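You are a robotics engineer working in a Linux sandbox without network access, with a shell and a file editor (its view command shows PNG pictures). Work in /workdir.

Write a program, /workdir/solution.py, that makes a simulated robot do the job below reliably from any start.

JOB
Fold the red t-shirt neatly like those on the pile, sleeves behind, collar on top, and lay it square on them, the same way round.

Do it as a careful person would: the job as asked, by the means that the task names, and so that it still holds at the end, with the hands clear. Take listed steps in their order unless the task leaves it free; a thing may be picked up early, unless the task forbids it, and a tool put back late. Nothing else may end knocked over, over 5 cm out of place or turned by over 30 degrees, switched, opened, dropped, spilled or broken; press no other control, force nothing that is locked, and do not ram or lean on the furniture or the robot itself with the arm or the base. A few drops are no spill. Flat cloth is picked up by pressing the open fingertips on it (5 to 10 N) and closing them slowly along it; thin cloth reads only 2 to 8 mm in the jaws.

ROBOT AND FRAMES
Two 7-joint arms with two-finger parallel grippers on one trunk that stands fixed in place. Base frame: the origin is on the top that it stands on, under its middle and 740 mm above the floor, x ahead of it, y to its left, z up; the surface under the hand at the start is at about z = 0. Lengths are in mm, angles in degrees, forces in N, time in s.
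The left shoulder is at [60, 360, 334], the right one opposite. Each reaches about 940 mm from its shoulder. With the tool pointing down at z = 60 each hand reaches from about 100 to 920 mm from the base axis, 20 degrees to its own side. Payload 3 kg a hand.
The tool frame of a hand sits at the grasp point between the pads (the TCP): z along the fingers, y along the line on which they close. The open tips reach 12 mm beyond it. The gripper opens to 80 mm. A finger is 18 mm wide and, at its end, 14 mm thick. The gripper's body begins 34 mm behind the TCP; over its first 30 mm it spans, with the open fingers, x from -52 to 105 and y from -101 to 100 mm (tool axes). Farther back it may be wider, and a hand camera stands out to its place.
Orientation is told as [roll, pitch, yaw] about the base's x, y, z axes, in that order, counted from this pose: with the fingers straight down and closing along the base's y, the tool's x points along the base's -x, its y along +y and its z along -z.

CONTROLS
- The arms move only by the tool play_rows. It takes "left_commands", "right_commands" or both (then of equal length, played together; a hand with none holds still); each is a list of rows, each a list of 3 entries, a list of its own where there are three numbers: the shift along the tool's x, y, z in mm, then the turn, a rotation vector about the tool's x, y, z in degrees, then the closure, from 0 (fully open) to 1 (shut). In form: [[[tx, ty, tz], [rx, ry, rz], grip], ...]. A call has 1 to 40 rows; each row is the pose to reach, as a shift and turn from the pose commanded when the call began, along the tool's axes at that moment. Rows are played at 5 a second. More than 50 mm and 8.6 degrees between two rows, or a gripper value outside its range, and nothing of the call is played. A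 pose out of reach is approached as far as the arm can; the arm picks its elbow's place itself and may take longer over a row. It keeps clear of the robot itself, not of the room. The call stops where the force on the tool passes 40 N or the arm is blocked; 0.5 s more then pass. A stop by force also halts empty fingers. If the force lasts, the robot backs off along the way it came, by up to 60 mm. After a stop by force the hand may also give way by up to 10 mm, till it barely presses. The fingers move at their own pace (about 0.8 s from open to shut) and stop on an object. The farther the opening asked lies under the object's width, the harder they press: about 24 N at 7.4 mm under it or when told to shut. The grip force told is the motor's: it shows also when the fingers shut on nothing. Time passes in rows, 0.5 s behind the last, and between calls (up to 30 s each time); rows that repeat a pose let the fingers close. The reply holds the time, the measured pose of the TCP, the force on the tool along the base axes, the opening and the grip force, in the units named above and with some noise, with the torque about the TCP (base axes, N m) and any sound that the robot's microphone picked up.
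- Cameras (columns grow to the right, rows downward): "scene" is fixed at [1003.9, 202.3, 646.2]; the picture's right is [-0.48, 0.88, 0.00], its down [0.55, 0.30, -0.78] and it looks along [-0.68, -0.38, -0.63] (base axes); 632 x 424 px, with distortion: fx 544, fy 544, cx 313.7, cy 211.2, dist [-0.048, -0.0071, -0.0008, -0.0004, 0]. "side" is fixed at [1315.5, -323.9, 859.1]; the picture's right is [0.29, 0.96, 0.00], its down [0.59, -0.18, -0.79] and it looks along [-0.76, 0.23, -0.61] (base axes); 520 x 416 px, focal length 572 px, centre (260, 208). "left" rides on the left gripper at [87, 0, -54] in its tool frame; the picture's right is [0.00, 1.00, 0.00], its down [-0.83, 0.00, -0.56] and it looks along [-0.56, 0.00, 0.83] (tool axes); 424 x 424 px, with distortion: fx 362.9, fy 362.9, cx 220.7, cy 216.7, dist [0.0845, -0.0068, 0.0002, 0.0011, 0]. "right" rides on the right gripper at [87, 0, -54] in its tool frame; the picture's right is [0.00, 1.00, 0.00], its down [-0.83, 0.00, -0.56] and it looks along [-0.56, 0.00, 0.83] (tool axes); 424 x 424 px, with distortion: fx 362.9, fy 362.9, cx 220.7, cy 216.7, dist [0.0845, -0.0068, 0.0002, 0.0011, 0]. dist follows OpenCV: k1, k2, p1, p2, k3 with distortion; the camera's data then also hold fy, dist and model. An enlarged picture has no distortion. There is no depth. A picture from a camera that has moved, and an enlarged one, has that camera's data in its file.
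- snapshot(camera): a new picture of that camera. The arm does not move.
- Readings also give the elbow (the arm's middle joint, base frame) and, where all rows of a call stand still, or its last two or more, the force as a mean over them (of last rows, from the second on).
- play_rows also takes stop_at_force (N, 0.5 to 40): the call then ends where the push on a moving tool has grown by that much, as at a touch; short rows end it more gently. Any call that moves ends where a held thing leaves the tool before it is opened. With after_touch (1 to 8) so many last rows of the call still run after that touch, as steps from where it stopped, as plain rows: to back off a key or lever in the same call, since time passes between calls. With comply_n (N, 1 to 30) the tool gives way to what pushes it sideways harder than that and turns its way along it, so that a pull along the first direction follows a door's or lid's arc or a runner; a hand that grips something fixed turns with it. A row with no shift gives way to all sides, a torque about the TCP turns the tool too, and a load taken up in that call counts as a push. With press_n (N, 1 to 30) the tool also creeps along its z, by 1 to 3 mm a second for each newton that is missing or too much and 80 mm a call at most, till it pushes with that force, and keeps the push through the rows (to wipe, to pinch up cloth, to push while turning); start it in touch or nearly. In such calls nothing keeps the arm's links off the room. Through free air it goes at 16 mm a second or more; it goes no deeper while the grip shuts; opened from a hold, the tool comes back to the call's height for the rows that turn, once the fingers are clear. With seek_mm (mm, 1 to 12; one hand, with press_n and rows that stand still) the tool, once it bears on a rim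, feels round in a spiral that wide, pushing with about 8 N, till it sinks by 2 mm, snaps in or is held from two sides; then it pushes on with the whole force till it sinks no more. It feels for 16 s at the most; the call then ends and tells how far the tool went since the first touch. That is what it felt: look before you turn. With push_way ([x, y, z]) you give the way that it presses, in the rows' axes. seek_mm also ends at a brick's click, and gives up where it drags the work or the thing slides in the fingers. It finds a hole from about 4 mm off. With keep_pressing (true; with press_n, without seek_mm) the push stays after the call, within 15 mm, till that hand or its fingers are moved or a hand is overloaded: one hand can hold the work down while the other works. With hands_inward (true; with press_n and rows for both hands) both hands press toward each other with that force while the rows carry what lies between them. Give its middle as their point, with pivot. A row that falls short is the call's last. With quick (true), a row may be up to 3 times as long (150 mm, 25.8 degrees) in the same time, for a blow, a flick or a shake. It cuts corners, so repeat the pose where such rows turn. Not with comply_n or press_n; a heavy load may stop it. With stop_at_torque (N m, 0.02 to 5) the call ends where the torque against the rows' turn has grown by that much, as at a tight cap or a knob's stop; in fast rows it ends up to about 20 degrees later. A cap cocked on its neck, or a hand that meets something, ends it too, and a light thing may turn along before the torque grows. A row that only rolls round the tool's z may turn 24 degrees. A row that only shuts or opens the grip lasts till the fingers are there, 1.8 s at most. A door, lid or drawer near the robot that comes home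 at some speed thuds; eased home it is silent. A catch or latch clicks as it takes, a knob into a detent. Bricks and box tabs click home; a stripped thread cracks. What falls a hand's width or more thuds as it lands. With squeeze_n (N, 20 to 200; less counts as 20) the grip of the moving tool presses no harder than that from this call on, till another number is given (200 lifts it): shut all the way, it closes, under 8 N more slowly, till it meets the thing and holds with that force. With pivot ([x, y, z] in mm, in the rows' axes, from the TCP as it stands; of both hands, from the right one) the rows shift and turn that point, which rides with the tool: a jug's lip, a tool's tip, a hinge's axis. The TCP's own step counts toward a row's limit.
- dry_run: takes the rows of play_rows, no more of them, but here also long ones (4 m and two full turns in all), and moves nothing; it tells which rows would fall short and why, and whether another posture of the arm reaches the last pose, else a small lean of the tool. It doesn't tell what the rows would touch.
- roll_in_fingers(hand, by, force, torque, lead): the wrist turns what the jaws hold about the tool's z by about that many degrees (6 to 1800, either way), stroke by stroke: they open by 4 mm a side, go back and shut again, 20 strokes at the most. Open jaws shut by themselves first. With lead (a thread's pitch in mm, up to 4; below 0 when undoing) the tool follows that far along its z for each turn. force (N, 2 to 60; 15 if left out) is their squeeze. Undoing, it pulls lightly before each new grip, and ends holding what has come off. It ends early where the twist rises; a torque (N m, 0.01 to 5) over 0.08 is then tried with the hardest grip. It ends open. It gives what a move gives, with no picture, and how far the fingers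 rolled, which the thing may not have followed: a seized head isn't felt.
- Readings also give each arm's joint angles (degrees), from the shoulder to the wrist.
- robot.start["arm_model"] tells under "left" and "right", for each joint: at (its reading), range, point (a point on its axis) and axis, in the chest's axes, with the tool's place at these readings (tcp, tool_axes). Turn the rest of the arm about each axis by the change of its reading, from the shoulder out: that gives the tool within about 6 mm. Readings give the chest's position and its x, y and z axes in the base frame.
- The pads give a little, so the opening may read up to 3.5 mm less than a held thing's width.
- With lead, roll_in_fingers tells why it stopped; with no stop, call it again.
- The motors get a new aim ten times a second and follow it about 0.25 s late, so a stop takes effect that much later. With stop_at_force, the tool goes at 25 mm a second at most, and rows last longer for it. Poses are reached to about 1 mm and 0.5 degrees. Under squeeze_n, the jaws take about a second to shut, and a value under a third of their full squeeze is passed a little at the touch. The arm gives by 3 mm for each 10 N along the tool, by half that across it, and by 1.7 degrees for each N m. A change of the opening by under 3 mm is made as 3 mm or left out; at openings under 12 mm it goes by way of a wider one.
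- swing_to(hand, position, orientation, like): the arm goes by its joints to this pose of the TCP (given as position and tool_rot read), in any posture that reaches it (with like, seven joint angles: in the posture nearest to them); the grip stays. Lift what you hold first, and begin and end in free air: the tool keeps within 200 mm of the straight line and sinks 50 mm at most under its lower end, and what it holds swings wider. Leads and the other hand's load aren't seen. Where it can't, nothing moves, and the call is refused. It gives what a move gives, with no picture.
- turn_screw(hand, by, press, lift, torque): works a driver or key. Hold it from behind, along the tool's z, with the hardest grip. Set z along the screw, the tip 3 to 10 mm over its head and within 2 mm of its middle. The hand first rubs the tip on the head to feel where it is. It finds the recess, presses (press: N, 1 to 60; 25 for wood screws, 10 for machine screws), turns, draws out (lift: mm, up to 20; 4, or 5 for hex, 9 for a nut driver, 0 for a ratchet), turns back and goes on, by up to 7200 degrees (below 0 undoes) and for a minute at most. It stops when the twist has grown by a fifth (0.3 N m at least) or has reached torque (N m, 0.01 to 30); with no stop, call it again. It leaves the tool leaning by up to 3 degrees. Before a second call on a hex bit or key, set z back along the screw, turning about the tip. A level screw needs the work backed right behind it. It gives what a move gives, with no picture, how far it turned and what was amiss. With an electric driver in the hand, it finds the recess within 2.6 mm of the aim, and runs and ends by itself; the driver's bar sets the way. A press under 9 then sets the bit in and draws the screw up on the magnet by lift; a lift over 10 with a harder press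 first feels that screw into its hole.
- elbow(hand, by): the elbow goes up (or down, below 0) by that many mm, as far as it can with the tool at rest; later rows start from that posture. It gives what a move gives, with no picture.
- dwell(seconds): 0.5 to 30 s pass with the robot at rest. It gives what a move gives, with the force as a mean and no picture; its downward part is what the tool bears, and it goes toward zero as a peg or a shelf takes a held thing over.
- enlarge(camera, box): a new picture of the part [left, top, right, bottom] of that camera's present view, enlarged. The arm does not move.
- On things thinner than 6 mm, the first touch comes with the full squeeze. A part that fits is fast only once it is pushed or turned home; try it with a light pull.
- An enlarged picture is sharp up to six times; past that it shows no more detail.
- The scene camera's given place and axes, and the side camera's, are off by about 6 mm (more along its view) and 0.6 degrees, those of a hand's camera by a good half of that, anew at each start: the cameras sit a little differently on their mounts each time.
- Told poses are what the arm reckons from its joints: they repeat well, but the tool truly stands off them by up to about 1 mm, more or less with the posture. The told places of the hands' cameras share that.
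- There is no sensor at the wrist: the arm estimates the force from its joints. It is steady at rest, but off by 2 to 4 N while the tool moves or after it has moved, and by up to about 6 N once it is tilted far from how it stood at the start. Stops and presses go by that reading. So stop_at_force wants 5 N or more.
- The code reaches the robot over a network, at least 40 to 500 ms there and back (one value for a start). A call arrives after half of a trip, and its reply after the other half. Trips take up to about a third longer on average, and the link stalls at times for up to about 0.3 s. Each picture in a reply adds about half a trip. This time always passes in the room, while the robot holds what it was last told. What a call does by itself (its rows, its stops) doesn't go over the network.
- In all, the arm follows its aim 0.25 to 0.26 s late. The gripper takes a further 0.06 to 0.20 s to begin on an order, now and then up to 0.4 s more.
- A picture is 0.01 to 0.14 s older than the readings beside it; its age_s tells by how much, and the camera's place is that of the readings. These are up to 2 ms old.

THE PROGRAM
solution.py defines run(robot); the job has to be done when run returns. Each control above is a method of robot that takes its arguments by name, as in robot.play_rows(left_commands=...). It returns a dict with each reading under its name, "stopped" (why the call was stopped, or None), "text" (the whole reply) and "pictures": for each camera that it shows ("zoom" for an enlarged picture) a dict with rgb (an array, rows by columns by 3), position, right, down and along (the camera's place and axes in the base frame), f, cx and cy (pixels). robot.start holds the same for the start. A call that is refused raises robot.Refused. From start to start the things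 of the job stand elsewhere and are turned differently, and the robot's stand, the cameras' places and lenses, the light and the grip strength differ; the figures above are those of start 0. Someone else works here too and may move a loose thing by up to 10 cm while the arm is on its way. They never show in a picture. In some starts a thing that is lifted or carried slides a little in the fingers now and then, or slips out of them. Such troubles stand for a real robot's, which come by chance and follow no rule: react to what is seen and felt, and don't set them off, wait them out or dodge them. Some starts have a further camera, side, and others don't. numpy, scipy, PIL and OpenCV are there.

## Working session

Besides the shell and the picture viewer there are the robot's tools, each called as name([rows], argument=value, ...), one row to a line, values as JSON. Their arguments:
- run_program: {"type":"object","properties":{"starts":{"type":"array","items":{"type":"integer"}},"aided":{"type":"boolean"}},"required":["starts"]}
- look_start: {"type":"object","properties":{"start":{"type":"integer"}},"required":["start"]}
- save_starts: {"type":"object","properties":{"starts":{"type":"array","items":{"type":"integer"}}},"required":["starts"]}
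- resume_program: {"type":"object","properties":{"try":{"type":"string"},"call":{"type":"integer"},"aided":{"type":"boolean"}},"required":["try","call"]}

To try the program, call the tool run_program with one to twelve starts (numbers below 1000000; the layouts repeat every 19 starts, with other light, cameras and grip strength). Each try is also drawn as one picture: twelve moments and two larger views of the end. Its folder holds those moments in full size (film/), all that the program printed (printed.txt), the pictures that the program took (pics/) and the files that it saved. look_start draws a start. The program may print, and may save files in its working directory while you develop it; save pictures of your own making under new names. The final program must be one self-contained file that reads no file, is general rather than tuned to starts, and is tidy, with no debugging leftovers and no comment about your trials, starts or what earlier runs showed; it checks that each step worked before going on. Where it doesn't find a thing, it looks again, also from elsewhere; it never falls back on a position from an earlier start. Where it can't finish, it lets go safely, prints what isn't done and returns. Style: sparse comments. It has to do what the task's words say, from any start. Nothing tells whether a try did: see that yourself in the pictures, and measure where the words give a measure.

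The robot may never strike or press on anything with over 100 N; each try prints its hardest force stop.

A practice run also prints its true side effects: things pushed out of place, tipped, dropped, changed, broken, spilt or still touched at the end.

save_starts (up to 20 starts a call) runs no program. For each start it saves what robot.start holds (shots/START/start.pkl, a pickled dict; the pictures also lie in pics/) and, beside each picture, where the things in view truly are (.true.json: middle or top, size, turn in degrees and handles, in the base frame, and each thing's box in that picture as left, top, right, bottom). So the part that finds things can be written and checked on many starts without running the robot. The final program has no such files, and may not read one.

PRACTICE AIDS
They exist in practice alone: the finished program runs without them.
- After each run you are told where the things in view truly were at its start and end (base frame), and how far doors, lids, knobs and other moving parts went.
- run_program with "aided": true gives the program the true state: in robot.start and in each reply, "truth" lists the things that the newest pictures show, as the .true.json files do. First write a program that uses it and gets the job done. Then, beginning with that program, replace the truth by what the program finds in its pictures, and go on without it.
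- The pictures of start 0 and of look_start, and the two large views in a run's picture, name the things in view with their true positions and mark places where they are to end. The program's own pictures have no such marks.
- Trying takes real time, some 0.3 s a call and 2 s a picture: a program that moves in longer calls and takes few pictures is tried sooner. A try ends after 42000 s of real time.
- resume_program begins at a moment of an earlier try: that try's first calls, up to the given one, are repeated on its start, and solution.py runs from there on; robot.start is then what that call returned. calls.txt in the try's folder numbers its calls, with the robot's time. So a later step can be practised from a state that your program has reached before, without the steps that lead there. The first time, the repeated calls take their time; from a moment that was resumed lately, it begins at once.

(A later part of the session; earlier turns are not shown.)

```bash
cd /workdir && cat src/p3_shirt.py src/p4_plan.py
```

```text
# The flat shirt: across and up from the middle of its hem, in mm.
HEM, ARMPIT, CUFF_LOW, CUFF_TOP, SEAM, NECK, COLLAR, NAPE = HALF_PATTERN = np.array(
    [[158, 0], [159, 255], [204, 243], [249, 340], [137, 401], [63, 429], [52, 437], [20, 427]], float)
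MIRROR = np.array([-1.0, 1.0])
PATTERN = np.vstack([HALF_PATTERN, HALF_PATTERN[::-1] * MIRROR])
EDGE, EDGE_NORMALS = resampled(PATTERN, 8.0)
# From above, the pile looks this much smaller than it is.
ROUNDED_EDGES = np.array([8.0, 11.0])


class Frame:
    """Place and direction of a shirt on the table; angle is the way from hem to collar."""

    def __init__(self, origin, angle):
        self.origin, self.angle = np.asarray(origin, float), angle
        self.up, self.across = way(angle), way(np.asarray(angle) - 90)

    def __getitem__(self, index):
        return Frame(self.origin[index], np.asarray(self.angle)[index])

    def place(self, points):
        points = np.asarray(points, float)
        return self.origin + points[..., :1] * self.across + points[..., 1:2] * self.up

    def local(self, points):
        shift = np.asarray(points)[..., :2] - self.origin
        return np.stack([shift @ self.across, shift @ self.up], -1)

    def sides(self, mask, up):
        """Where the mask begins and ends across, that far up."""
        cells = self.local(GRID[mask])
        return np.percentile(cells[np.argsort(abs(cells[:, 1] - up))[:400], 0], [0, 100])

    def ends(self, mask, across):
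        """Where the mask begins and ends lengthwise, that far across."""
        return Frame(self.origin, self.angle + 90).sides(mask, -across)


class Shape:
    def __init__(self, mask):
        self.border, self.normals = outline(mask)
        self.tree, self.depth = cKDTree(self.border), depth_in(mask)


class Fit(Frame):
    """The pattern laid on the part of an outline that follows it."""

    def __init__(self, shape, origin, angle):
        border, normals = shape.border, shape.normals
        for reach in (16, 12, 9, 7, 7):
            super().__init__(origin, angle)
            edge = self.place(EDGE)
            distance, nearest = shape.tree.query(edge)
            facing = (normals[nearest] * (self.place(EDGE_NORMALS) - origin)).sum(1) > 0.85
            use = facing & (distance < reach)
            if use.sum() < 8:
                break
            middle, n = edge[use].mean(0), normals[nearest[use]]
            arms = edge[use] - middle
            system = np.c_[n, (arms[:, 0] * n[:, 1] - arms[:, 1] * n[:, 0]) / 100]
            error = ((border[nearest[use]] - edge[use]) * n).sum(1)
            step = np.linalg.solve(system.T @ system + 0.5 * np.eye(3), system.T @ error)
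            angle = angle + np.degrees(step[2] / 100)
            origin = Frame(middle + step[:2], angle).place(-self.local(middle))
        self.on_edge = facing & (distance < 10)
        self.cover = sample(shape.depth, edge, -99)
        self.score = (facing * np.exp(-(distance / 7) ** 2)).mean()

    def shows(self, point, radius):
        """Share of the pattern's edge round that point, or its mirror image if less, which lies on the outline."""
        return min(self.on_edge[length(EDGE - np.multiply(point, side)) < radius].mean() for side in (1, MIRROR))

    def shows_hem(self):
        corners = self.shows(HEM, 60)
        return self.shows([0, 0], 100) > 0.5 and corners > 0.7 and self.score > 0.33 or self.shows([158, 90], 80) > 0.8 and self.score > 0.42

    def shoulder_reach(self, side):
        """How far out from the collar the outline follows that shoulder."""
        shoulder = (EDGE[:, 1] > SEAM[1] - 10) & (side * EDGE[:, 0] > NECK[0])
        return abs(EDGE[shoulder & ~self.on_edge, 0]).min(initial=SEAM[0] + 14) - 14


def fit_pattern(mask):
    shape = Shape(mask)
    border, normals, middle = shape.border, shape.normals, shape.border.mean(0)
    centre = np.array([0, COLLAR[1] / 2])
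    peaks = []
    for angle in range(0, 360, 3):
        turned = Frame([0, 0], angle)
        i, j = np.nonzero(normals @ turned.place(EDGE_NORMALS).T > 0.97)
        shifts = border[i] - middle - turned.place(EDGE - centre)[j]
        votes = np.histogram2d(*shifts.T, bins=100, range=[[-300, 300]] * 2)[0]
        votes = cv2.GaussianBlur(votes, (0, 0), 1.0)
        cell = np.array(np.unravel_index(votes.argmax(), votes.shape))
        peaks.append((votes.max(), angle, middle + cell * 6 - 297 - turned.place(centre)))
    peaks.sort(key=lambda peak: -peak[0])
    fits = [Fit(shape, origin, angle) for _, angle, origin in peaks[:40]]
    return sorted(fits, key=lambda fit: -fit.score)


def refit(mask, fit):
    """The fit after a fold, which may have shifted the shirt."""
    near = Fit(Shape(mask), fit.origin, fit.angle)
    shifted = next((other for other in fit_pattern(mask) if abs(wrap(other.angle - fit.angle)) < 30), near)
    return shifted if shifted.score > near.score + 0.15 else near


def hem_corners(mask, fits):
    corners = tips(mask)[0]
    for fit in fits:
        wanted = fit.place([HEM, HEM * MIRROR])
        found = corners[length(corners - wanted[:, None]).argmin(1)]
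        plausible = length(found - wanted).max() < 70 and 240 < length(found[0] - found[1]) < 335
        if fit.shows_hem() or plausible and fit.score > 0.37:
            return found if plausible else wanted


def shoulder_points(mask, fits):
    for fit in fits:
        across = np.array([side * fit.shoulder_reach(side) for side in (-1, 1)])
        points = np.c_[across, np.interp(abs(across), *np.transpose([NECK, SEAM]))]
        if (fit.score > max(0.21, 0.85 * fits[0].score) and fit.shows([0, NAPE[1]], 70) > 0.55 and np.ptp(across) > 180
                and sample(mask, fit.place(points - [0, 20])).all()):
            return fit.place(points)


def lies_flat(mask, fit):
    border = fit.local(outline(mask)[0])
    beyond = np.array([-cv2.pointPolygonTest(PATTERN.astype(np.float32), point, True) for point in border.tolist()])
    body = abs(EDGE[:, 0]) < 135
    return (fit.shows([158, 125], 95) > 0.8 and fit.shows([95, 415], 50) > 0.6
            and fit.cover[body].min() > -34 and fit.cover[body & (EDGE[:, 1] > 200)].min() > -20
            and beyond[abs(border[:, 1] - 300) > 100].max() < 16
            and min(np.ptp(fit.sides(mask, up)) for up in (50, 120, 190)) > 298
            and abs(fit.sides(mask, CUFF_TOP[1])).min() > 178)


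class Packet(Frame):
    """The rectangle round a folded shirt: the origin is the middle of the end away from the collar."""

    def __init__(self, mask, angle=None):
        border, normals = outline(mask)
        turn = np.degrees(np.angle(((normals @ [1, 1j]) ** 4).sum())) / 4
        if angle is None:
            angle = turn + 90 * (np.ptp(border @ way(turn)) < np.ptp(border @ way(turn + 90)))
            along = GRID[mask] @ way(angle)
            angle += 180 * ((along > along.max() - 16).sum() > (along < along.min() + 16).sum())
        turned = Frame([0, 0], wrap(angle + wrap(turn - angle, 90)))
        low, high = turned.local(border).min(0), turned.local(border).max(0)
        super().__init__(turned.place([(low[0] + high[0]) / 2, low[1]]), turned.angle)
        self.size = high - low
        self.middle = self.place([0, self.size[1] / 2])
        self.corners = self.place(self.size * np.array([[-0.5, 0], [0.5, 0], [0.5, 1], [-0.5, 1]]))
        self.mask, self.fullness = mask, area(mask) / self.size.prod()

    def bulge(self):
        """How far anything sticks out at a side."""
        halves = abs(np.array([self.sides(self.mask, up) for up in np.linspace(0.1, 0.85, 14) * self.size[1]]))
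        return (halves.max(0) - np.median(halves, axis=0)).max()

    def shows_collar(self):
        """Whether the top end has the collar's notch in its middle."""
        left, middle, right = ([self.ends(self.mask, x + step)[1] for step in range(-20, 21, 8)] for x in (-48, 0, 48))
        return min(max(left), max(right)) > min(middle) + 2.5

    def overhang(self, mask):
        """The shift by which the rectangle has to move to cover the mask."""
        cells = np.vstack([self.local(GRID[morph(mask, cv2.MORPH_OPEN, 6)]) - [0, self.size[1] / 2], [0, 0]])
        ahead, behind = (np.maximum(far - self.size / 2 - 6, 0) for far in (cells.max(0), -cells.min(0)))
        return self.place(ahead - behind) - self.origin


# A track lists (x, y, z, heading of the closing line) from the pinch, where that heading points into the cloth,
# to the release, and last the point where the open fingers leave the cloth.
TOUCH, LET_GO, PILE_TOP = 14.0, 21.0, 42.0


def waypoint(xy, z, closing):
    xy = np.asarray(xy, float)
    return np.stack(np.broadcast_arrays(xy[..., 0], xy[..., 1], z, closing), -1)


def track(*waypoints, brush=16.0):
    waypoints = np.broadcast_arrays(*waypoints)
    onward = unit((waypoints[-1] - waypoints[-2]) * [1, 1, 0, 0])
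    return np.stack([*waypoints, waypoints[-1] + brush * onward], -2)


def hand_choices(tracks):
    close = len(tracks) == 2 and length(tracks[0][..., :2] - tracks[1][..., :2]).min() < 200
    for hands in itertools.permutations(HANDS, len(tracks)):
        for turns in itertools.product((-90, 90), repeat=len(tracks)):
            poses, twist = {}, 0
            for hand, turn, path in zip(hands, turns, tracks):
                pose = np.concatenate([path + [0, 0, 0, turn], np.zeros(path.shape[:-1] + (3,))], -1)
                off = (pose[..., YAW] - easy_yaw(hand, pose)).mean(-1)
                pose[..., YAW] += (wrap(off) - off)[..., None]
                poses[hand], twist = leaned(hand, changed(pose, pitch=-8 * close)), twist + abs(wrap(off))
            yield poses, 40 - twist / 20


def assign_hands(tracks):
    """The margin of the best way to share the tracks among the hands, and their poses."""
    def rated(poses, limit):
        return min(room(poses).min(), limit), poses, limit

    rough = sorted(itertools.starmap(rated, hand_choices(tracks)), key=lambda choice: -choice[0])
    fine = [rated(eased(poses), limit) for margin, poses, limit in rough[:3] if margin > rough[0][0] - 45]
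    return max(fine, key=lambda choice: choice[0])[:2]


def best_room(tracks, fine=False):
    choices = list(hand_choices(tracks))
    rooms = np.array([np.minimum(room(poses).min(-1), limit) for poses, limit in choices])
    if fine:
        hopeful = (rooms > np.maximum(rooms.max(0) - 30, -90)) & (rooms.max(0) < 15) & (rooms >= np.sort(rooms, axis=0)[-3])
        for i, (poses, _) in enumerate(choices):
            rooms[i, hopeful[i]] = room(eased({h: p[hopeful[i]] for h, p in poses.items()})).min(-1)
    return rooms.max(0)


def pinch_room(frame, points, fine=False):
    closing = frame.angle + heading(points[1] - points[0])
    return best_room([waypoint(frame.place(point), TOUCH, closing)[..., None, :] for point in points], fine)


def fold_track(frame, start, end, gap, last, steps=8, brush=45.0):
    """Turns the cloth over in an arc, so that the point under the inner finger goes from start to end."""
    shift = np.subtract(end, start)
    rise = max(0.36 * length(shift), 28)
    closing = frame.angle + 90 * np.round(heading(shift) / 90) - 90
    arc = [waypoint(frame.place(start + shift * (1 - np.cos(t)) / 2), TOUCH + (last - TOUCH) * t / np.pi + rise * np.sin(t), closing)
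           for t in np.linspace(0, np.pi, steps + 1)[1:]]
    return track(waypoint(frame.place(start) - gap / 2 * way(closing), TOUCH, closing), *arc, brush=brush)


def halving_room(frame, fine=False):
    return best_room([fold_track(frame, (x, 385), (x, 22), 30, 32, steps=2, brush=25) for x in (-72, 72)], fine)


def folding_room(frame, fine=False):
    sides = [best_room([fold_track(frame, (side * 130, 25), (side * 36, 25), 28, LET_GO, steps=1),
                        fold_track(frame, (side * 175, 337), (side * 20, 337), 28, LET_GO, steps=1)], fine) for side in (1, -1)]
    return np.min([*sides, halving_room(frame, fine) + (10 if fine else 22)], axis=0)


def rim_of(polygon):
    return np.vstack([polygon, resampled(polygon, 50)[0]])


def placements(clearance, footprint, keep=2400):
    """Frames in which the footprint lies best on the free table, and its clearance in each."""
    spots = GRID[::8, ::8][clearance[::8, ::8] > 0.55 * clearance.max()]
    angles = np.tile(np.arange(-180, 180, 7.5), len(spots))
    frames = Frame(Frame(np.repeat(spots, 48, axis=0), angles).place(-footprint.mean(0)), angles)
    clear = sample(clearance, frames[:, None].place(rim_of(footprint)), -99).min(1)
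    best = np.argsort(-np.minimum(clear, 25) + np.random.default_rng(0).random(len(clear)))[:keep]
    return frames[best], clear[best]


def hang_tracks(frame, point, closing, drop, run, level=0.0):
    """Lifts one point and lays the cloth out behind it, so that the point ends at the frame's origin."""
    turned = closing + wrap(frame.angle - closing, 180)
    start = frame.place([0, -run - 20])
    return [track(waypoint(point, level + TOUCH, closing), waypoint(point, level + 200, closing), waypoint((point + start) / 2, drop + 20, turned),
                  waypoint(start, drop + 20, turned), waypoint(frame.place([0, -0.55 * run]), 0.55 * drop, turned),
                  waypoint(frame.origin, LET_GO, turned))]


def spread_tracks(frame, points, drop, run, flip, stretch=0.0, last=LET_GO):
    """Lifts two points, left and right as seen from the cloth, and lays the cloth out behind the frame's origin."""
    middle, across = np.mean(points, 0), points[1] - points[0]
    before = heading(across) - 90
    after = before + wrap(frame.angle + 180 * (not flip) - before)
    start = frame.place([0, -run - 25])
    tracks = []
    for side, point in zip((-1, 1), points):
        def held(centre, z, share):
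            angle = before + share * (after - before)
            return waypoint(centre + side * way(angle + 90) * (length(across) + stretch) / 2, z, angle)
        rising = [held(middle + s * (start - middle), (0.5 + 0.5 * s ** 0.5) * (drop + 35), s) for s in (0, 0.25, 0.5, 0.75, 1)]
        sinking = [held(frame.place([0, -back * run]), max(height * drop, last), 1) for back, height in ((0.6, 0.56), (0.18, 0.14), (0, 0))]
        tracks.append(track(waypoint(point, TOUCH, before), *rising, *sinking))
    return tracks


def slide_track(clearance, packet, middle, angle):
    """The way of the packet's middle to its new place that keeps it best on the free table."""
    share = np.linspace(0, 1, 13)
    roomy = GRID.reshape(-1, 2)[clearance.argmax()] - (packet.middle + middle) / 2
    rim = Frame(packet.middle, packet.angle).local(rim_of(packet.corners))
    options = []
    for bulge, turning in itertools.product((0, 0.4, 0.8), ((0, 1), (0, 0.6), (0, 0.3), (0.25, 0.6), (0.4, 1))):
        places = packet.middle + np.outer(share, middle - packet.middle) + np.outer(np.sin(np.pi * share), bulge * roomy)
        angles = packet.angle + np.interp(share, turning, (0, wrap(angle - packet.angle)))
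        clear = sample(clearance, Frame(places[:, None], angles[:, None]).place(rim), -99).min(1)
        options.append((np.minimum(clear, 15).sum() - 20 * bulge + 10 * np.ptp(turning), waypoint(places, TOUCH, angles)))
    return max(options, key=lambda option: option[0])[1]


def drag_track(packet, pile, bite, gap):
    """Draws the packet by its folded edge from behind the pile onto it, so high that it hardly rubs on the pile's edge."""
    angle = packet.angle + wrap(pile.angle - packet.angle)
    ramp = [(pile.size[1] + ahead, z) for ahead, z in ((63, 105), (8, 130), (-77, 165), (-127, 150))]
    landing = ((pile.size[1] - packet.size[1]) / 2 + bite - 5, PILE_TOP + 33)
    return track(waypoint(packet.place([0, bite - gap / 2]), TOUCH + 3, packet.angle), waypoint(packet.place([0, bite + 5]), 75, packet.angle),
                 *(waypoint(pile.place([0, up]), z, angle) for up, z in ramp + [landing]))
```

```bash
cd /workdir && cat src/p5_skills.py src/p6_spread.py
```

```text
def facing_out(points, mask):
    """The two points in the order left, right as seen from the cloth."""
    points = np.array(points)
    outward = way(heading(points[1] - points[0]) + 90)
    return points if (points[0] - GRID[mask].mean(0)) @ outward > 0 else points[::-1]


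class Eyes:
    """Finds things with the hand cameras and keeps a map of the free table."""

    def __init__(self, robot, arms):
        self.robot, self.arms = robot, arms
        self.free, self.known = np.zeros((2,) + GRID.shape[:2], bool)
        self.clearance, self.pile, self.places = None, None, {}
        self.errors = {h: np.zeros(2) for h in HANDS}

    def snap(self, hand, level=4.0):
        picture = dict(self.robot.snapshot(camera=hand)["pictures"][hand])
        picture["cx"], picture["cy"] = self.errors[hand] + [picture["cx"], picture["cy"]]
        return View(picture, level)

    def calibrate(self):
        views = []
        for yaw in (-130, 10):
            goals = {h: changed(PARK[h], yaw=yaw * SIDE[h], pitch=34) for h in HANDS}
            for h, pose in goals.items():
                pose[:3] = [430, 260 * SIDE[h], 620] - axes(pose) @ CAMERA
            if not self.arms.travel(goals):
                return
            views.append({h: self.snap(h) for h in HANDS})
        self.errors = {h: aiming_error(views[0][h], views[1][h]) for h in HANDS}

    def look(self, target, height=650.0, level=4.0):
        """Looks down on the target with whichever hand does that best."""
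        yaw, pitch, away = (v.ravel() for v in np.meshgrid(np.arange(-180, 180, 15.0), [34, 26, 18, 10], [1, 0.92]))
        options = []
        for hand in HANDS:
            poses = changed(np.tile(PARK[hand], (len(yaw), 1)), yaw=yaw, pitch=pitch)
            frames = axes(poses)
            poses[:, :3] = [*target, 0] - frames @ [-0.49, 0, 0.87] * (height * away)[:, None] - frames @ CAMERA
            effort = abs(yaw - self.arms.pose[hand][YAW]) / 10 + abs(yaw - easy_yaw(hand, poses)) / 20
            score = np.minimum(room({hand: poses}), 40) - 0.6 * abs(pitch - 34) - 150 * (1 - away) - effort
            options.append((score.max(), hand, poses[score.argmax()]))
        for _, hand, pose in sorted(options, key=lambda option: -option[0]):
            if self.arms.travel({hand: pose}):
                view = self.snap(hand, level)
                if level < 20:
                    self.map_table(view)
                return view
        raise Failed("the arms cannot get to a place to look from")

    def map_table(self, view):
        sure, covered = morph(view.seen, cv2.MORPH_ERODE, 20), morph(view.shirt, cv2.MORPH_DILATE, 30)
        bare = view.wood & ~morph(view.pile, cv2.MORPH_DILATE, 24)
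        self.free = np.where(sure & ~covered, bare, self.free | sure & ~self.known)
        self.known |= sure
        self.clearance = depth_in(largest(morph(~morph(~self.free, cv2.MORPH_OPEN, 10), cv2.MORPH_OPEN, 60)))

    def survey(self):
        """Looks over the table for its free part, the shirt and the pile."""
        sizes = {"shirt": LEAST_AREA, "pile": LEAST_AREA}
        self.places = {}
        for count, spot in enumerate(([420, 200], [250, -100], [480, -420], [650, 0], [600, 450], [250, -600], [250, 600])):
            view = self.look(spot)
            for name in sizes:
                mask = getattr(view, name)
                if area(mask) > sizes[name]:
                    sizes[name], self.places[name] = area(mask), middle_of(mask)
            if count >= 2 and len(self.places) == 2:
                return
        raise Failed("the " + " and the ".join(name for name in sizes if name not in self.places) + " cannot be found")

    def find(self, name, height=650.0, level=4.0):
        """A view that shows all of the shirt or the pile."""
        for attempt in range(5):
            view = self.look(self.places[name] + 40 * (attempt > 1) * way(120 * attempt), height if attempt < 2 else 680, level)
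            mask = getattr(view, name)
            if area(mask) < LEAST_AREA:
                self.survey()
                continue
            self.places[name] = middle_of(mask)
            if view.shows_all(mask) or attempt == 4:
                return view
        raise Failed(f"the {name} cannot be found")

    def measure_pile(self):
        self.pile = Packet(self.find("pile", 480, PILE_TOP - 8).pile)
        return self.pile


class Hands(Arms):
    """Handles cloth."""

    def press(self, hands, force):
        """Lowers the hands from just above the cloth till they push with that force."""
        idle = {h: np.clip(self.reading[h + "_ft_force"][Z], 0, 3) for h in hands}
        for rows in (5, 3, 3, 5, 5):
            before = {h: self.pose[h][Z] for h in hands}
            self.play({h: [self.pose[h]] * rows for h in hands}, press_n=float(force + max(idle[h] for h in hands)))
            pushes = {h: (self.reading[h + "_ft_force"][Z] - idle[h]) / force for h in hands}
            hands = [h for h in hands if pushes[h] < (0.62 if before[h] - self.pose[h][Z] > 0.6 else 0.4)
                     and f"({h} hand)" not in self.reading["text"]]
            if not hands:
                break

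    def pinch(self, poses, inwards, gap):
        """Closes on the cloth so that the inner finger stays where it is."""
        if not self.play({h: [changed(p, z=p[Z] + up, gap=gap) for up in (62, 42, 28, 19, 13, 9)] for h, p in poses.items()}):
            return False
        self.press(list(poses), 7)
        rows = {h: [changed(self.pose[h] + np.r_[share * inwards[h] * gap / 2, up, np.zeros(4)], gap=(1 - share) * gap)
                    for share, up in ((0.25, 0), (0.5, 0), (0.75, 0.3), (1, 0.8), (1.2, 2.5), (1.3, 6))] for h in poses}
        if not self.play(rows):
            self.play({h: np.array(r[1:]) + [0, 0, 1, 0, 0, 0, 0] for h, r in rows.items()})
        return True

    def grasp(self, poses, inwards, gap):
        """Pinches with the hands; one that comes up empty tries again with a deeper bite."""
        for deeper in (0, 8, 16):
            if not self.pinch({h: p + np.r_[inwards[h] * deeper / 2, np.zeros(5)] for h, p in poses.items()}, inwards, gap + deeper):
                break
            poses = {h: p for h, p in poses.items() if not self.holds(h)}
            if not poses:
                return True
            self.let_go({h: -inwards[h] * gap / 2 for h in poses}, gap)
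        return False

    def let_go(self, onward, gap):
        """Opens so that the finger behind stays where it is, brushes onward and lifts the hands off."""
        rows = {}
        for h, step in onward.items():
            first = unit(step) * gap / 2
            stages = [(share * first, 0, share) for share in (0.4, 0.7, 1)] + [(first + share * (step - first), 1, 1) for share in (0.4, 0.8)]
            rows[h] = [changed(self.pose[h] + np.r_[shift, up, np.zeros(4)], gap=share * gap)
                       for shift, up, share in stages + [(step, up, 1) for up in (8, 25, 50, 70, 76)]]
        self.play(rows)

    def tauten(self, paths):
        """Draws the hands apart to the paths' span, or narrows the paths if the cloth is taut before."""
        outward = {h: np.r_[unit((p[1] - paths[OTHER[h]][1])[:2]), np.zeros(5)] for h, p in paths.items()}

        def missing():
            return sum((p[1] - self.pose[h]) @ outward[h] for h, p in paths.items()) / 2

        if missing() > 6:
            self.follow({h: [changed(self.pose[h], z=70)] for h in paths})
            if not self.play({h: [self.pose[h] + missing() * outward[h]] for h in paths}, stop_at_force=5):
                return {h: p - (missing() + 2) * outward[h] for h, p in paths.items()}
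        return paths

    def approach(self, poses, gap):
        arrived = self.travel({h: changed(p, z=p[Z] + HOVER - TOUCH, gap=gap) for h, p in poses.items()})
        self.lift_elbows()
        return arrived

    def carry(self, tracks, gap, speed, shake_at=0):
        """Pinches the cloth at the tracks' starts, takes it along them and lets go."""
        paths = assign_hands(tracks)[1]
        starts = {h: p[0] for h, p in paths.items()}
        if not self.approach(starts, gap):
            return False
        if not self.grasp(starts, {h: way(t[0, 3]) for h, t in zip(paths, tracks)}, gap):
            self.let_go({h: np.zeros(2) for h in paths}, gap)
            return False
        if len(paths) == 2:
            paths = self.tauten(paths)
        done = not shake_at or self.follow({h: p[1:shake_at + 1] for h, p in paths.items()})
        if done and shake_at:
            self.play({h: [changed(self.pose[h], z=self.pose[h][Z] - dip) for dip in (80, 0, 80, 0)] for h in paths}, quick=True)
        done = self.follow({h: p[shake_at + 1:-1] for h, p in paths.items()}, speed) and done
        if any(self.holds(h) and self.pose[h][Z] > p[-1, Z] + 60 for h, p in paths.items()):
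            self.follow({h: [changed(p[-2], z=p[-2, Z] + 15)] for h, p in paths.items()}, 150)
        done = done and all(self.holds(h) for h in paths)
        self.released = [self.pose[h][:2] for h in paths]
        self.let_go({h: p[-1, :2] - p[-2, :2] for h, p in paths.items()}, gap)
        return done

    def slide(self, path, force):
        """Presses the open fingertips on folded cloth, side by side if possible, and slides it along."""
        choices = [assign_hands([path + [0, 0, 0, turn]]) for turn in (90, 0)]
        (hand, poses), = choices[int(choices[0][0] < min(5, choices[1][0]))][1].items()
        poses = changed(poses, gap=80)
        if not (self.approach({hand: poses[0]}, 80) and self.follow({hand: [changed(poses[0], z=poses[0, Z] + 21)]}, 90)):
            return False
        self.press([hand], force)
        done = self.play(self.timed({hand: changed(poses[1:], z=self.pose[hand][Z])}, 110), press_n=force)
        self.follow({hand: [changed(self.pose[hand], z=self.pose[hand][Z] + HOVER - TOUCH)]})
        return done

    def smooth(self, spots):
        """Presses the fingertips on the cloth at each spot and spreads them."""
        (hand, poses), = assign_hands([spots])[1].items()
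        arrived = self.approach({hand: poses[0]}, 44)
        for pose in changed(poses, gap=44):
            if arrived and self.follow({hand: [changed(pose, z=pose[Z] + up) for up in (60, 21)]}, 120):
                self.press([hand], 5)
                stages = ((53, 0), (62, 0), (71, 0.5), (80, 1), (80, 2), (80, 8), (80, 30), (80, 60))
                self.play({hand: [changed(self.pose[hand], z=self.pose[hand][Z] + up, gap=gap) for gap, up in stages]})


class Spreader:
    """Opens the crumpled shirt by lifting it and laying it out, again and again."""

    def __init__(self, eyes, hands):
        self.eyes, self.hands = eyes, hands
        self.history, self.misses = [], 0

    def choose(self, footprint, makers, afterwards):
        """The best of the makers' tracks that lays the footprint on the free table, and its middle there; or None."""
        def rate(make, frames, clear, later, fine):
            tracks = make(frames)
            reach = best_room(tracks, fine)
            rooms = np.minimum([reach, later, clear], 25)
            if not fine:
                rooms[:2] = np.maximum(rooms[:2], 15 + 0.25 * rooms[:2])
            effort = abs(tracks[0][:, -1, 3] - tracks[0][:, 0, 3]) / 30
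            return rooms.min(0) + 0.3 * rooms.mean(0) - effort - 1000 * (fine & (rooms.min(0) < -7))

        frames, clear = placements(self.eyes.clearance, footprint)
        later = afterwards(frames)
        options = []
        for make in makers:
            few = np.argsort(-rate(make, frames, clear, later, False))[:80]
            scores = rate(make, frames[few], clear[few], afterwards(frames[few], fine=True), True)
            frame = frames[few[scores.argmax()]]
            options.append((scores.max(), make(frame), frame.place(footprint.mean(0))))
        score, *plan = max(options, key=lambda option: option[0])
        return plan if score > -500 else None

    def on_table(self, points):
        return sample(self.eyes.clearance, points, -99).min() > 5

    def hang(self, point, closing, drop, level=0.0):
        for run, turns in itertools.product((drop, drop - 70, drop - 140), ((0,), (45, -45, 90))):
            footprint = np.array([[0, 40], [100, -160], [90, 90 - run], [0, -run], [-90, 90 - run], [-100, -160]], float)
            makers = [functools.partial(hang_tracks, point=point, closing=closing + wrap(turn + 50 * self.misses, 180),
                                        drop=drop, run=run, level=level) for turn in turns]
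            plan = self.choose(footprint, makers, functools.partial(pinch_room, points=np.array([[0, 0], [0, -run]])))
            if plan:
                return plan

    def hang_by_tip(self, mask, tip):
        inside = inward(mask, tip)
        point = well_inside(mask, tip + (20 + 5 * self.misses + 8 * (not self.history)) * inside, 11)
        return self.on_table(point) and self.hang(point, heading(inside), 510 if self.history else 450)

    def take_off_pile(self, mask):
        pile = self.eyes.pile
        point = well_inside(mask, pile.place([0, 0.7 * pile.size[1]]), 25)
        return sample(depth_in(pile.mask), point) > 25 and self.hang(point, pile.angle + 180, 450, PILE_TOP + 10)

    def spread(self, points, drop, foot, stretch=0.0):
        """Hangs the cloth from two points and lays it out anywhere."""
        half = (length(points[1] - points[0]) + stretch) / 2 + 10
        for run in drop + 40 * (foot > 150) - np.array([0, 60, 120]):
            footprint = np.array([[half, 40], [foot, -run], [-foot, -run], [-half, 40]])
            makers = [functools.partial(spread_tracks, points=points, drop=drop, run=run, flip=flip, stretch=stretch) for flip in (0, 1)]
            edges = 0.9 * footprint[[[0, 1], [2, 3]] if foot < 150 else [[1, 2]], :]
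            plan = self.on_table(points) and self.choose(
                footprint, makers, lambda frame, fine=False: np.min([pinch_room(frame, edge, fine) for edge in edges], axis=0))
            if plan:
                return plan

    def spread_tips(self, mask, pair, drop, foot):
        points = well_inside(mask, [tip + (22 + 5 * self.misses) * inward(mask, tip) for tip in pair], 11)
        return self.spread(facing_out(points, mask), drop, foot)

    def grips(self, mask, fits):
        """Where to pinch the hem and the shoulders, if they show, and how far to stretch them; the better one first."""
        hem, shoulders, grips = hem_corners(mask, fits), shoulder_points(mask, fits), {}
        if hem is not None:
            left, right = facing_out(hem, mask)
            edge, half = Frame((left + right) / 2, heading(right - left) - 90), length(right - left) / 2 - 17
            points = well_inside(mask, edge.place([[x, edge.ends(mask, x)[0] + 16 + 4 * self.misses] for x in (half, -half)]))
            grips["hem"] = points, np.clip(2 * (HEM[0] - 20 - half), 0, 45)
        if shoulders is not None and (self.history or fits[0].score > 0.4):
            left, right = points = facing_out(shoulders, mask)
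            grips["shoulders"] = well_inside(mask, points + (20 + 4 * self.misses) * way(heading(right - left) - 90)), 0
            if length(right - left) > 230 and (self.history[-1:] == ["hem"] or lies_flat(mask, fits[0])):
                grips = dict(reversed(grips.items()))
        return {name: grip for name, grip in grips.items() if self.on_table(grip[0])
                and self.history[-3:] != [name] * 3 and (len(grips) == 1 or self.history[-2:] != [name] * 2)}

    def lay_flat(self, name, points, stretch, flip, short):
        """Holds the shirt by its hem or its shoulders and lays it where it can be folded."""
        held, turn, drop, run = (30, 180, 402, 452 - short) if name == "hem" else (372, 0, 385, 425 - short)
        footprint = Frame([0, 0], 90 + turn).place(np.clip(PATTERN, [-195, 0], [195, 999]) - [0, held])
        footprint[:, 1] = np.maximum(footprint[:, 1] + 12 * (abs(footprint[:, 1] - 30) < 5), -run)
        make = functools.partial(spread_tracks, points=points, drop=drop, run=run, flip=flip, stretch=stretch)
        return self.choose(footprint, [make], lambda frame, fine=False: folding_room(
            Frame(Frame(frame.origin, frame.angle + turn).place([0, -held]), frame.angle + turn), fine))

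    def corner_pairs(self, mask, corners, fullness):
        """Pairs of corners that may bound an edge of the shirt, other than the edge held last."""
        first, second = self.hands.released
        away = abs((corners - first) @ way(heading(second - first) + 90))
        border, pairs = outline(mask)[0], []
        for i, j in itertools.combinations(range(len(corners)), 2):
            span, depth = length(corners[i] - corners[j]), max(away[i], away[j])
            if 230 < span < 540 and depth > 0.75 * away.max():
                beside = (border - corners[i]) @ way(heading(corners[j] - corners[i]) + 90)
                slack = min(beside.max(), -beside.min()) + max(0, 300 - span)
                pairs.append((400 * (fullness[i] + fullness[j]) + 0.4 * slack - 0.3 * depth, i, j))
        return [corners[[i, j]] for _, i, j in sorted(pairs)[:3]]

    def moves(self, view, fits):
        """Names and plans of the moves that may open the shirt further, the most promising first."""
        mask, history = view.shirt, self.history
        grips = self.grips(mask, fits)
        for (short, face_down), name in itertools.product(((0, True), (25, True), (0, False), (50, True)), grips):
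            if face_down or not (view.face_up() and lies_flat(mask, fits[0])):
                yield name, self.lay_flat(name, *grips[name], view.face_up() == face_down, short)
        for name, (points, stretch) in grips.items():
            yield name, self.spread(points, 395, 160, stretch)
        corners, fullness = tips(mask)
        held = [corners[length(corners - point).argmin()] for point in self.hands.released if history]
        if len(held) == 2 and history[-2:] != ["corners"] * 2:
            for pair in self.corner_pairs(mask, corners, fullness):
                yield "corners", self.spread_tips(mask, pair, 400, 160)
        if len(held) == 1 and history != ["hang"]:
            far = corners[length(corners - held[0]).argmax()]
            if length(far - held[0]) > 400:
                yield "ends", self.spread_tips(mask, [held[0], far], 340, 110)
        yield "hang", self.take_off_pile(mask)
        start = held[-1] if held else middle_of(view.motif if area(view.motif) > 300 else mask)
        for i in np.argsort(150 * fullness - length(corners - start)):
            yield "hang", self.hang_by_tip(mask, corners[i])

    def spread_out(self, limit=24):
        """Works till the shirt lies flat and face down where it can be folded."""
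        for _ in range(limit):
            view = self.eyes.find("shirt")
            fits = fit_pattern(view.shirt)
            if lies_flat(view.shirt, fits[0]) and not view.face_up() and folding_room(fits[0][None], True) > -15:
                return view, fits[0]
            feasible = (move for move in self.moves(view, fits) if move[1])
            tried = list(itertools.islice(feasible, 1 + self.misses // 2))
            if not tried:
                raise Failed("the shirt lies out of reach")
            name, (tracks, middle) = tried[-1]
            gap = min((30 if self.history else 46) + 8 * self.misses, 60)
            if self.hands.carry(tracks, gap, 220, shake_at={"hem": 0, "hang": 2}.get(name, 4)):
                self.history.append(name)
                self.eyes.places["shirt"], self.misses = middle, 0
            else:
                self.misses = (self.misses + 1) % 6
        raise Failed("the shirt could not be spread out")
```

```bash
cd /workdir && cat src/p7_job.py src/dbg.py old/exp_smooth.py
```

```text
class Job:
    def __init__(self, robot):
        self.hands = Hands(robot)
        self.eyes = Eyes(robot, self.hands)
        self.size = None

    def measure(self, angle, height=480.0, level=12.0):
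        """The folded shirt, turned about by that angle; once the motif shows, it marks the end away from the collar."""
        view = self.eyes.find("shirt", height, level)
        if area(view.chest()) > 1000:
            angle = heading(GRID[view.shirt].mean(0) - GRID[view.chest()].mean(0))
        return view, Packet(view.shirt, angle)

    def side_tracks(self, mask, fit, side, gap):
        """Tracks that fold one side in by its hem corner and its sleeve."""
        half, tracks = self.size[0] / 2, []
        for up, inset in ((min(fit.ends(mask, side * 130)[0], 25) + 26, 1), (CUFF_TOP[1] - 3, 7)):
            other, reach = abs(fit.sides(mask, up))[::side]
            if reach < 135:
                raise Untidy("a side of the shirt slipped while it was folded")
            crease = half - np.clip(other - half + 5, -3, 8) * (other < 135)
            grip, loop = reach - gap - inset, np.interp(reach, [175, 240], [-2, 14])
            tracks.append(fold_track(fit, (side * grip, up), (side * (2 * crease + loop - grip), up), gap, 24))
        return tracks

    def fold_sides(self, view, fit):
        for side in (1, -1):
            for gap in (28, 36, 44):
                self.hands.carry(self.side_tracks(view.shirt, fit, side, gap), gap, 120)
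                view = self.eyes.find("shirt", 600, 8)
                fit = refit(view.shirt, fit)
                if max(abs(fit.sides(view.shirt, up))[::side][1] for up in range(50, 400, 40)) < self.size[0] / 2 + 32:
                    break
            else:
                raise Untidy("a side of the shirt could not be folded in")
        return Packet(view.shirt, fit.angle)

    def check_strip(self, strip):
        if abs(strip.size[0] - self.size[0]) > 27 or abs(strip.size[1] - COLLAR[1] + 10) > 30 or strip.fullness < 0.82:
            raise Untidy("the sides are not folded straight")

    def make_room(self, strip):
        """Slides the strip a little, if need be, to where both hands can fold it."""
        self.check_strip(strip)
        if halving_room(strip[None], True) > 5:
            return strip
        x, y, turn = (v.ravel() for v in np.mgrid[-100:101:25, -100:101:25, -24:25:8])
        frames = Frame(Frame(strip.middle + np.c_[x, y], strip.angle + turn).place([0, -strip.size[1] / 2]), strip.angle + turn)
        clear = sample(self.eyes.clearance, frames[:, None].place(rim_of(strip.local(strip.corners))), -99).min(1)
        best = (np.minimum(np.minimum(halving_room(frames, True), clear + 10), 20) - np.hypot(x, y) / 30 - abs(turn) / 5).argmax()
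        if x[best] or y[best] or turn[best]:
            strip = self.slide(strip, strip.middle + [x[best], y[best]], frames.angle[best], 600)[1]
            self.check_strip(strip)
        return strip

    def half_tracks(self, strip, gap):
        """Tracks that fold the collar end over the hem, the shoulders held a little apart."""
        mask, top = strip.mask, strip.size[1]
        crease = top - self.size[1] - 6
        high, low = strip.sides(mask, top - 50), strip.sides(mask, 40)
        moves = []
        for side in (-1, 1):
            x = high.mean() + side * max(68, np.ptp(high) / 2 - 17)
            grip = strip.ends(mask, x)[1] - gap - 3
            moves.append([(x, grip), (x + 3 * side + low.mean() - high.mean(), 2 * crease - grip - 2)])
        brush = np.clip(sample(self.eyes.clearance, strip.place(moves)[:, 1]).min() - 22, gap / 2, 35)
        return [fold_track(strip, start, end, gap, 33, brush=brush) for start, end in moves]

    def checked(self, view, packet):
        """The packet, if it is as large as those on the pile, square, and shows the collar and the chest in the middle."""
        chest = view.chest()
        if (abs(packet.size - self.size).max() > 18 or packet.fullness < 0.855 or packet.bulge() > 11 or not packet.shows_collar()
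                or area(chest) < 1000 or abs(packet.local(middle_of(chest))[0]) > 20):
            raise Untidy("the folded shirt is not neat")
        return packet

    def halve(self, strip):
        for gap in (30, 38, 46):
            strip = self.make_room(strip)
            if self.hands.carry(self.half_tracks(strip, gap), gap, 150):
                self.eyes.places["shirt"] = strip.place([0, self.size[1] / 2])
            view, packet = self.measure(strip.angle + 180)
            if packet.size[1] < 0.9 * strip.size[1]:
                return self.checked(view, packet)
            strip = Packet(view.shirt, strip.angle)
        raise Untidy("the shirt could not be folded in half")

    def slide(self, packet, middle, angle, height=480.0):
        if self.hands.slide(slide_track(self.eyes.clearance, packet, middle, angle), 9):
            self.eyes.places["shirt"] = middle
        return self.measure(angle, height)

    def line_up(self, packet):
        """Slides the packet behind the pile's collar end, turned like the pile."""
        for _ in range(5):
            pile = self.eyes.measure_pile()
            middle = pile.place([0, pile.size[1] + 50 + packet.size[1] / 2])
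            off = abs(pile.local(packet.middle) - pile.local(middle))
            if off[0] < 12 and off[1] < 25 and abs(wrap(packet.angle - pile.angle)) < 5:
                return packet
            packet = self.checked(*self.slide(packet, middle, pile.angle))
        raise Untidy("the folded shirt could not be lined up with the pile")

    def stack(self, packet):
        for bite in (24, 30, 36):
            packet, pile = self.line_up(packet), self.eyes.pile
            if self.hands.carry([drag_track(packet, pile, bite, bite + 10)], bite + 10, 120):
                self.eyes.places["shirt"] = pile.middle
                return
            view, packet = self.measure(pile.angle)
            if length(packet.middle - pile.middle) < self.size[1]:
                return
            self.checked(view, packet)
        raise Untidy("the folded shirt could not be picked up")

    def square_up(self):
        """Nudges the shirt on the pile till their edges agree."""
        pile = self.eyes.pile
        for tolerance in (10, 12, 14, 16):
            view, packet = self.measure(pile.angle, 480, PILE_TOP + 12)
            self.checked(view, packet)
            middle = pile.middle + 3 * pile.up + pile.overhang(View(view.picture, PILE_TOP - 8).pile_rim)
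            shift, turn = middle - packet.middle, wrap(pile.angle - packet.angle)
            if length(shift) < tolerance and abs(turn) < 0.4 * tolerance:
                return
            if length(shift) > 70:
                break
            z = PILE_TOP + TOUCH + 2
            self.hands.slide(np.linspace(waypoint(packet.middle, z, packet.angle), waypoint(middle + 5 * unit(shift), z, packet.angle + turn), 4), 5)
        raise Untidy("the shirt does not lie square on the pile")

    def work(self, attempts=5):
        self.eyes.calibrate()
        self.eyes.survey()
        self.size = self.eyes.measure_pile().size + ROUNDED_EDGES
        for left in reversed(range(attempts)):
            try:
                strip = self.fold_sides(*Spreader(self.eyes, self.hands).spread_out())
                self.stack(self.halve(strip))
                return self.square_up()
            except Untidy:
                if not left:
                    raise

    def withdraw(self):
        hands = self.hands
        with contextlib.suppress(hands.robot.Refused):
            if min(pose[GAP] for pose in hands.pose.values()) < 20:
                hands.play({h: [changed(pose, gap=max(pose[GAP], 30))] for h, pose in hands.pose.items()})
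            hands.travel({})


def run(robot):
    job = Job(robot)
    try:
        job.work()
    except (Failed, robot.Refused) as reason:
        print(f"Not done: the red shirt does not lie neatly folded on the pile ({reason}).")
    finally:
        job.withdraw()

import os, pickle, json, time, sys, traceback
T0 = time.time()
LOG = open('log.txt', 'a')
SEQ = [0]
def tru(r, name='red t'):
    t = [t for t in r.get('truth', []) if name in t['name']]
    return t[0] if t else None
def log(*a):
    print(*a, file=LOG, flush=True)
def ri(v):
    return None if v is None else np.round(np.array(v, float)).astype(int).tolist()
class Spy:
    def __init__(self, robot):
        self.r, self.start, self.Refused, self.n, self.last, self.clock = robot, robot.start, robot.Refused, 0, robot.start, 0
        if 'left_elbow' not in self.start: self.start = robot.dwell(seconds=0.5)
    def __getattr__(self, name):
        def call(**kw):
            try:
                r = getattr(self.r, name)(**kw)
            except self.Refused as e:
                log(' !! refused', name, str(e)[:200]); raise
            self.n += 1
            self.last = r
            if name == 'snapshot': self.eye = kw['camera']
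            if 'left_position' in r and name not in ('snapshot', 'enlarge'):
                self.clock = r['clock']
                f = sys._getframe(1)
                while f.f_code.co_name in ('play', 'follow', 'lift_elbows'): f = f.f_back
                extra = [l for l in r['text'].split('\n') if not l.startswith(('left_', 'right_', 'clock', 'chest', 'left joints', 'right joints', 'stops so'))]
                hs = [h for h in HANDS if h + '_commands' in kw or kw.get('hand') == h]
                log(f" #{self.n} {f.f_code.co_name} {'n%d' % len(kw[hs[0] + '_commands']) if name == 'play_rows' else name + str(ri(r[hs[0] + '_elbow']))} R{time.time() - T0:.0f} t{r['clock']}", *[f"{h[0]}{ri(r[h + '_position'][:2])} z{r[h + '_position'][2]} w{r[h + '_grip_width']} F{r[h + '_ft_force'][2]:.0f}" for h in hs], ('!!' if name != 'elbow' else '') + str(extra) if extra else '')
                with open('full.jsonl', 'a') as o: o.write(json.dumps({'n': self.n, **{k: v for k, v in r.items() if k.startswith(('left_', 'right_', 'clock'))}}) + '\n')
            return r
        return call
LAST = {}
def draw(tag, tracks=()):
    view = LAST['view']
    im = cv2.resize(np.ascontiguousarray(view.rgb[:, :, ::-1]), None, fx=2, fy=2)
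    px = lambda p: np.round((np.asarray(p)[..., :2] - ORIGIN)[..., ::-1] / CELL * 2).astype(np.int32)
    t = LAST['truth']
    if t:
        for n, q in zip(['H1', 'H2', 'S2', 'S1', 'N'], t['own_corners'] + [t['neck']]):
            cv2.circle(im, tuple(map(int, px(q))), 3, (0, 255, 255), -1)
            cv2.putText(im, n, tuple(map(int, px(q))), 0, 0.7, (0, 255, 255), 2)
    for q in tracks:
        cv2.polylines(im, [px(q)], False, (255, 255, 255), 1); cv2.circle(im, tuple(map(int, px(q[0]))), 9, (255, 255, 255), 3)
    x, y = px(middle_of(view.shirt if area(view.shirt) > 8000 and 'pile' not in tag else view.seen))
    im = cv2.copyMakeBorder(im, 320, 320, 320, 320, 0)[y:y + 640, x:x + 640]
    if LAST.get('file'): os.remove(LAST['file'])
    LAST['file'] = f'v{SEQ[0]:02d}_{tag}.jpg'
    cv2.imwrite(LAST['file'], im)
BUDGET = [1e9]
SP = []
class Spreader(Spreader):
    def __init__(self, *a):
        super().__init__(*a); SP[:] = [self]
    def lay_flat(self, name, points, stretch, flip, short):
        t = time.time(); p = super().lay_flat(name, points, stretch, flip, short)
        log('   lay', name, 'flip' * int(flip), short, bool(p), f'{time.time() - t:.0f}s')
        return p
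class Untidy(Untidy):
    def __init__(self, why):
        super().__init__(why); log(' !! UNTIDY', why)
class Eyes(Eyes):
    def look(self, target, height=650.0, level=4.0):
        view = super().look(target, height, level)
        SEQ[0] += 1
        r = self.robot.last
        LAST.update(view=view, truth=tru(r), file=None)
        pickle.dump({'pic': view.picture, 'truth': tru(r), 'all': r.get('truth'), 'level': level, 'free': np.packbits(self.free), 'released': self.arms.released, 'history': list(SP[0].history if SP else []), 'call': self.robot.n, 'errors': self.errors, 'places': dict(self.places)}, open(f'o{SEQ[0]:02d}.pkl', 'wb'))
        f = sys._getframe(1)
        tag = f.f_locals.get('name', 'x') if f.f_code.co_name == 'find' else f.f_code.co_name
        draw(tag)
        b = tru(r, 'blue t')
        log('== look', SEQ[0], tag, f'call{self.robot.n} t{self.robot.clock:.0f}', *([tru(r)['lies_open'], tru(r)['top_z']] if tru(r) else []), *(['blue', ri(b['centre']), b['yaw']] if b and level > 20 else []))
        return view
class Hands(Hands):
    def carry(self, tracks, *a, **k):
        f = sys._getframe(1)
        tag = f.f_locals.get('name', f.f_code.co_name)
        if f.f_code.co_name == 'spread_out' and self.robot.clock > BUDGET[0]: raise Failed('budget')
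        margin, paths = assign_hands(tracks)
        log('>> carry', tag, round(float(margin)), {h[0]: ri(p[[0, -2], :5]) for h, p in paths.items()})
        draw(tag, tracks)
        ok = super().carry(tracks, *a, **k)
        if not ok: log(' !! carry failed')
        return ok
    def slide(self, path, force):
        log('>> slide', ri(path[[0, -1]]))
        ok = super().slide(path, force)
        if not ok: log(' !! slide failed')
        return ok
class Job(Job):
    def __init__(self, robot):
        self.robot = Spy(robot)
        START[0] = robot.start
        super().__init__(self.robot)
    def measure(self, *a, **k):
        view, p = super().measure(*a, **k)
        log('   measured', ri(p.middle), ri(p.angle), ri(p.size), round(p.fullness, 3), 'bulge', round(p.bulge()), p.shows_collar(), area(view.chest()), [ri(p.sides(view.shirt, y * p.size[1])) for y in (0.08, 0.35, 0.6, 0.85)])
        if sys._getframe(1).f_code.co_name in ('halve', 'square_up'): self.oblique(p.middle, 'packet')
        return view, p
    def side_tracks(self, mask, fit, side, gap):
        log('   side', side, ri(fit.origin), ri(fit.angle), [ri(fit.sides(mask, y)) for y in (35, 130, 250, 337, 385)])
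        return super().side_tracks(mask, fit, side, gap)
    def check_strip(self, p):
        log('   strip', ri(p.middle), ri(p.angle), ri(p.size), round(p.fullness, 3), [ri(p.sides(p.mask, y)) for y in (25, 130, 250, 327, 375)])
        super().check_strip(p)
    def work(self):
        try:
            super().work(); log('DONE')
        except BaseException:
            log(' !! ' + traceback.format_exc()[-900:]); raise
    def oblique(self, point, tag):
        for cam in ('side', 'scene'):
            p = START[0]['pictures'].get(cam)
            if p is None: continue
            u, v = project(p, [*point, 30]); h = 190 * p['f'] / length(np.r_[point, 30] - p['position'])
            H, W = p['rgb'].shape[:2]; h = min(h, 200)
            if not (0 < u < W and 0 < v < H): continue
            u, v = np.clip(u, h, W - h), np.clip(v, h, H - h)
            z = self.robot.enlarge(camera=cam, box=ri([u - h, v - h, u + h, v + h]))['pictures']['zoom']
            cv2.imwrite(f's{SEQ[0]:02d}_{tag}_{cam}.jpg', z['rgb'][:, :, ::-1])
START = [None]
BUDGET[0] = 480
class Job(Job):
    def square_up(self):
        pile = self.eyes.pile
        view, packet = self.measure(pile.angle, 480, PILE_TOP + 12)
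        if length(packet.middle - pile.middle) < 40:
            log('>> smooth')
            self.hands.smooth(waypoint(packet.place([[0, 75], [0, 150]]), PILE_TOP + TOUCH + 2, packet.angle + 90))
        super().square_up()
```

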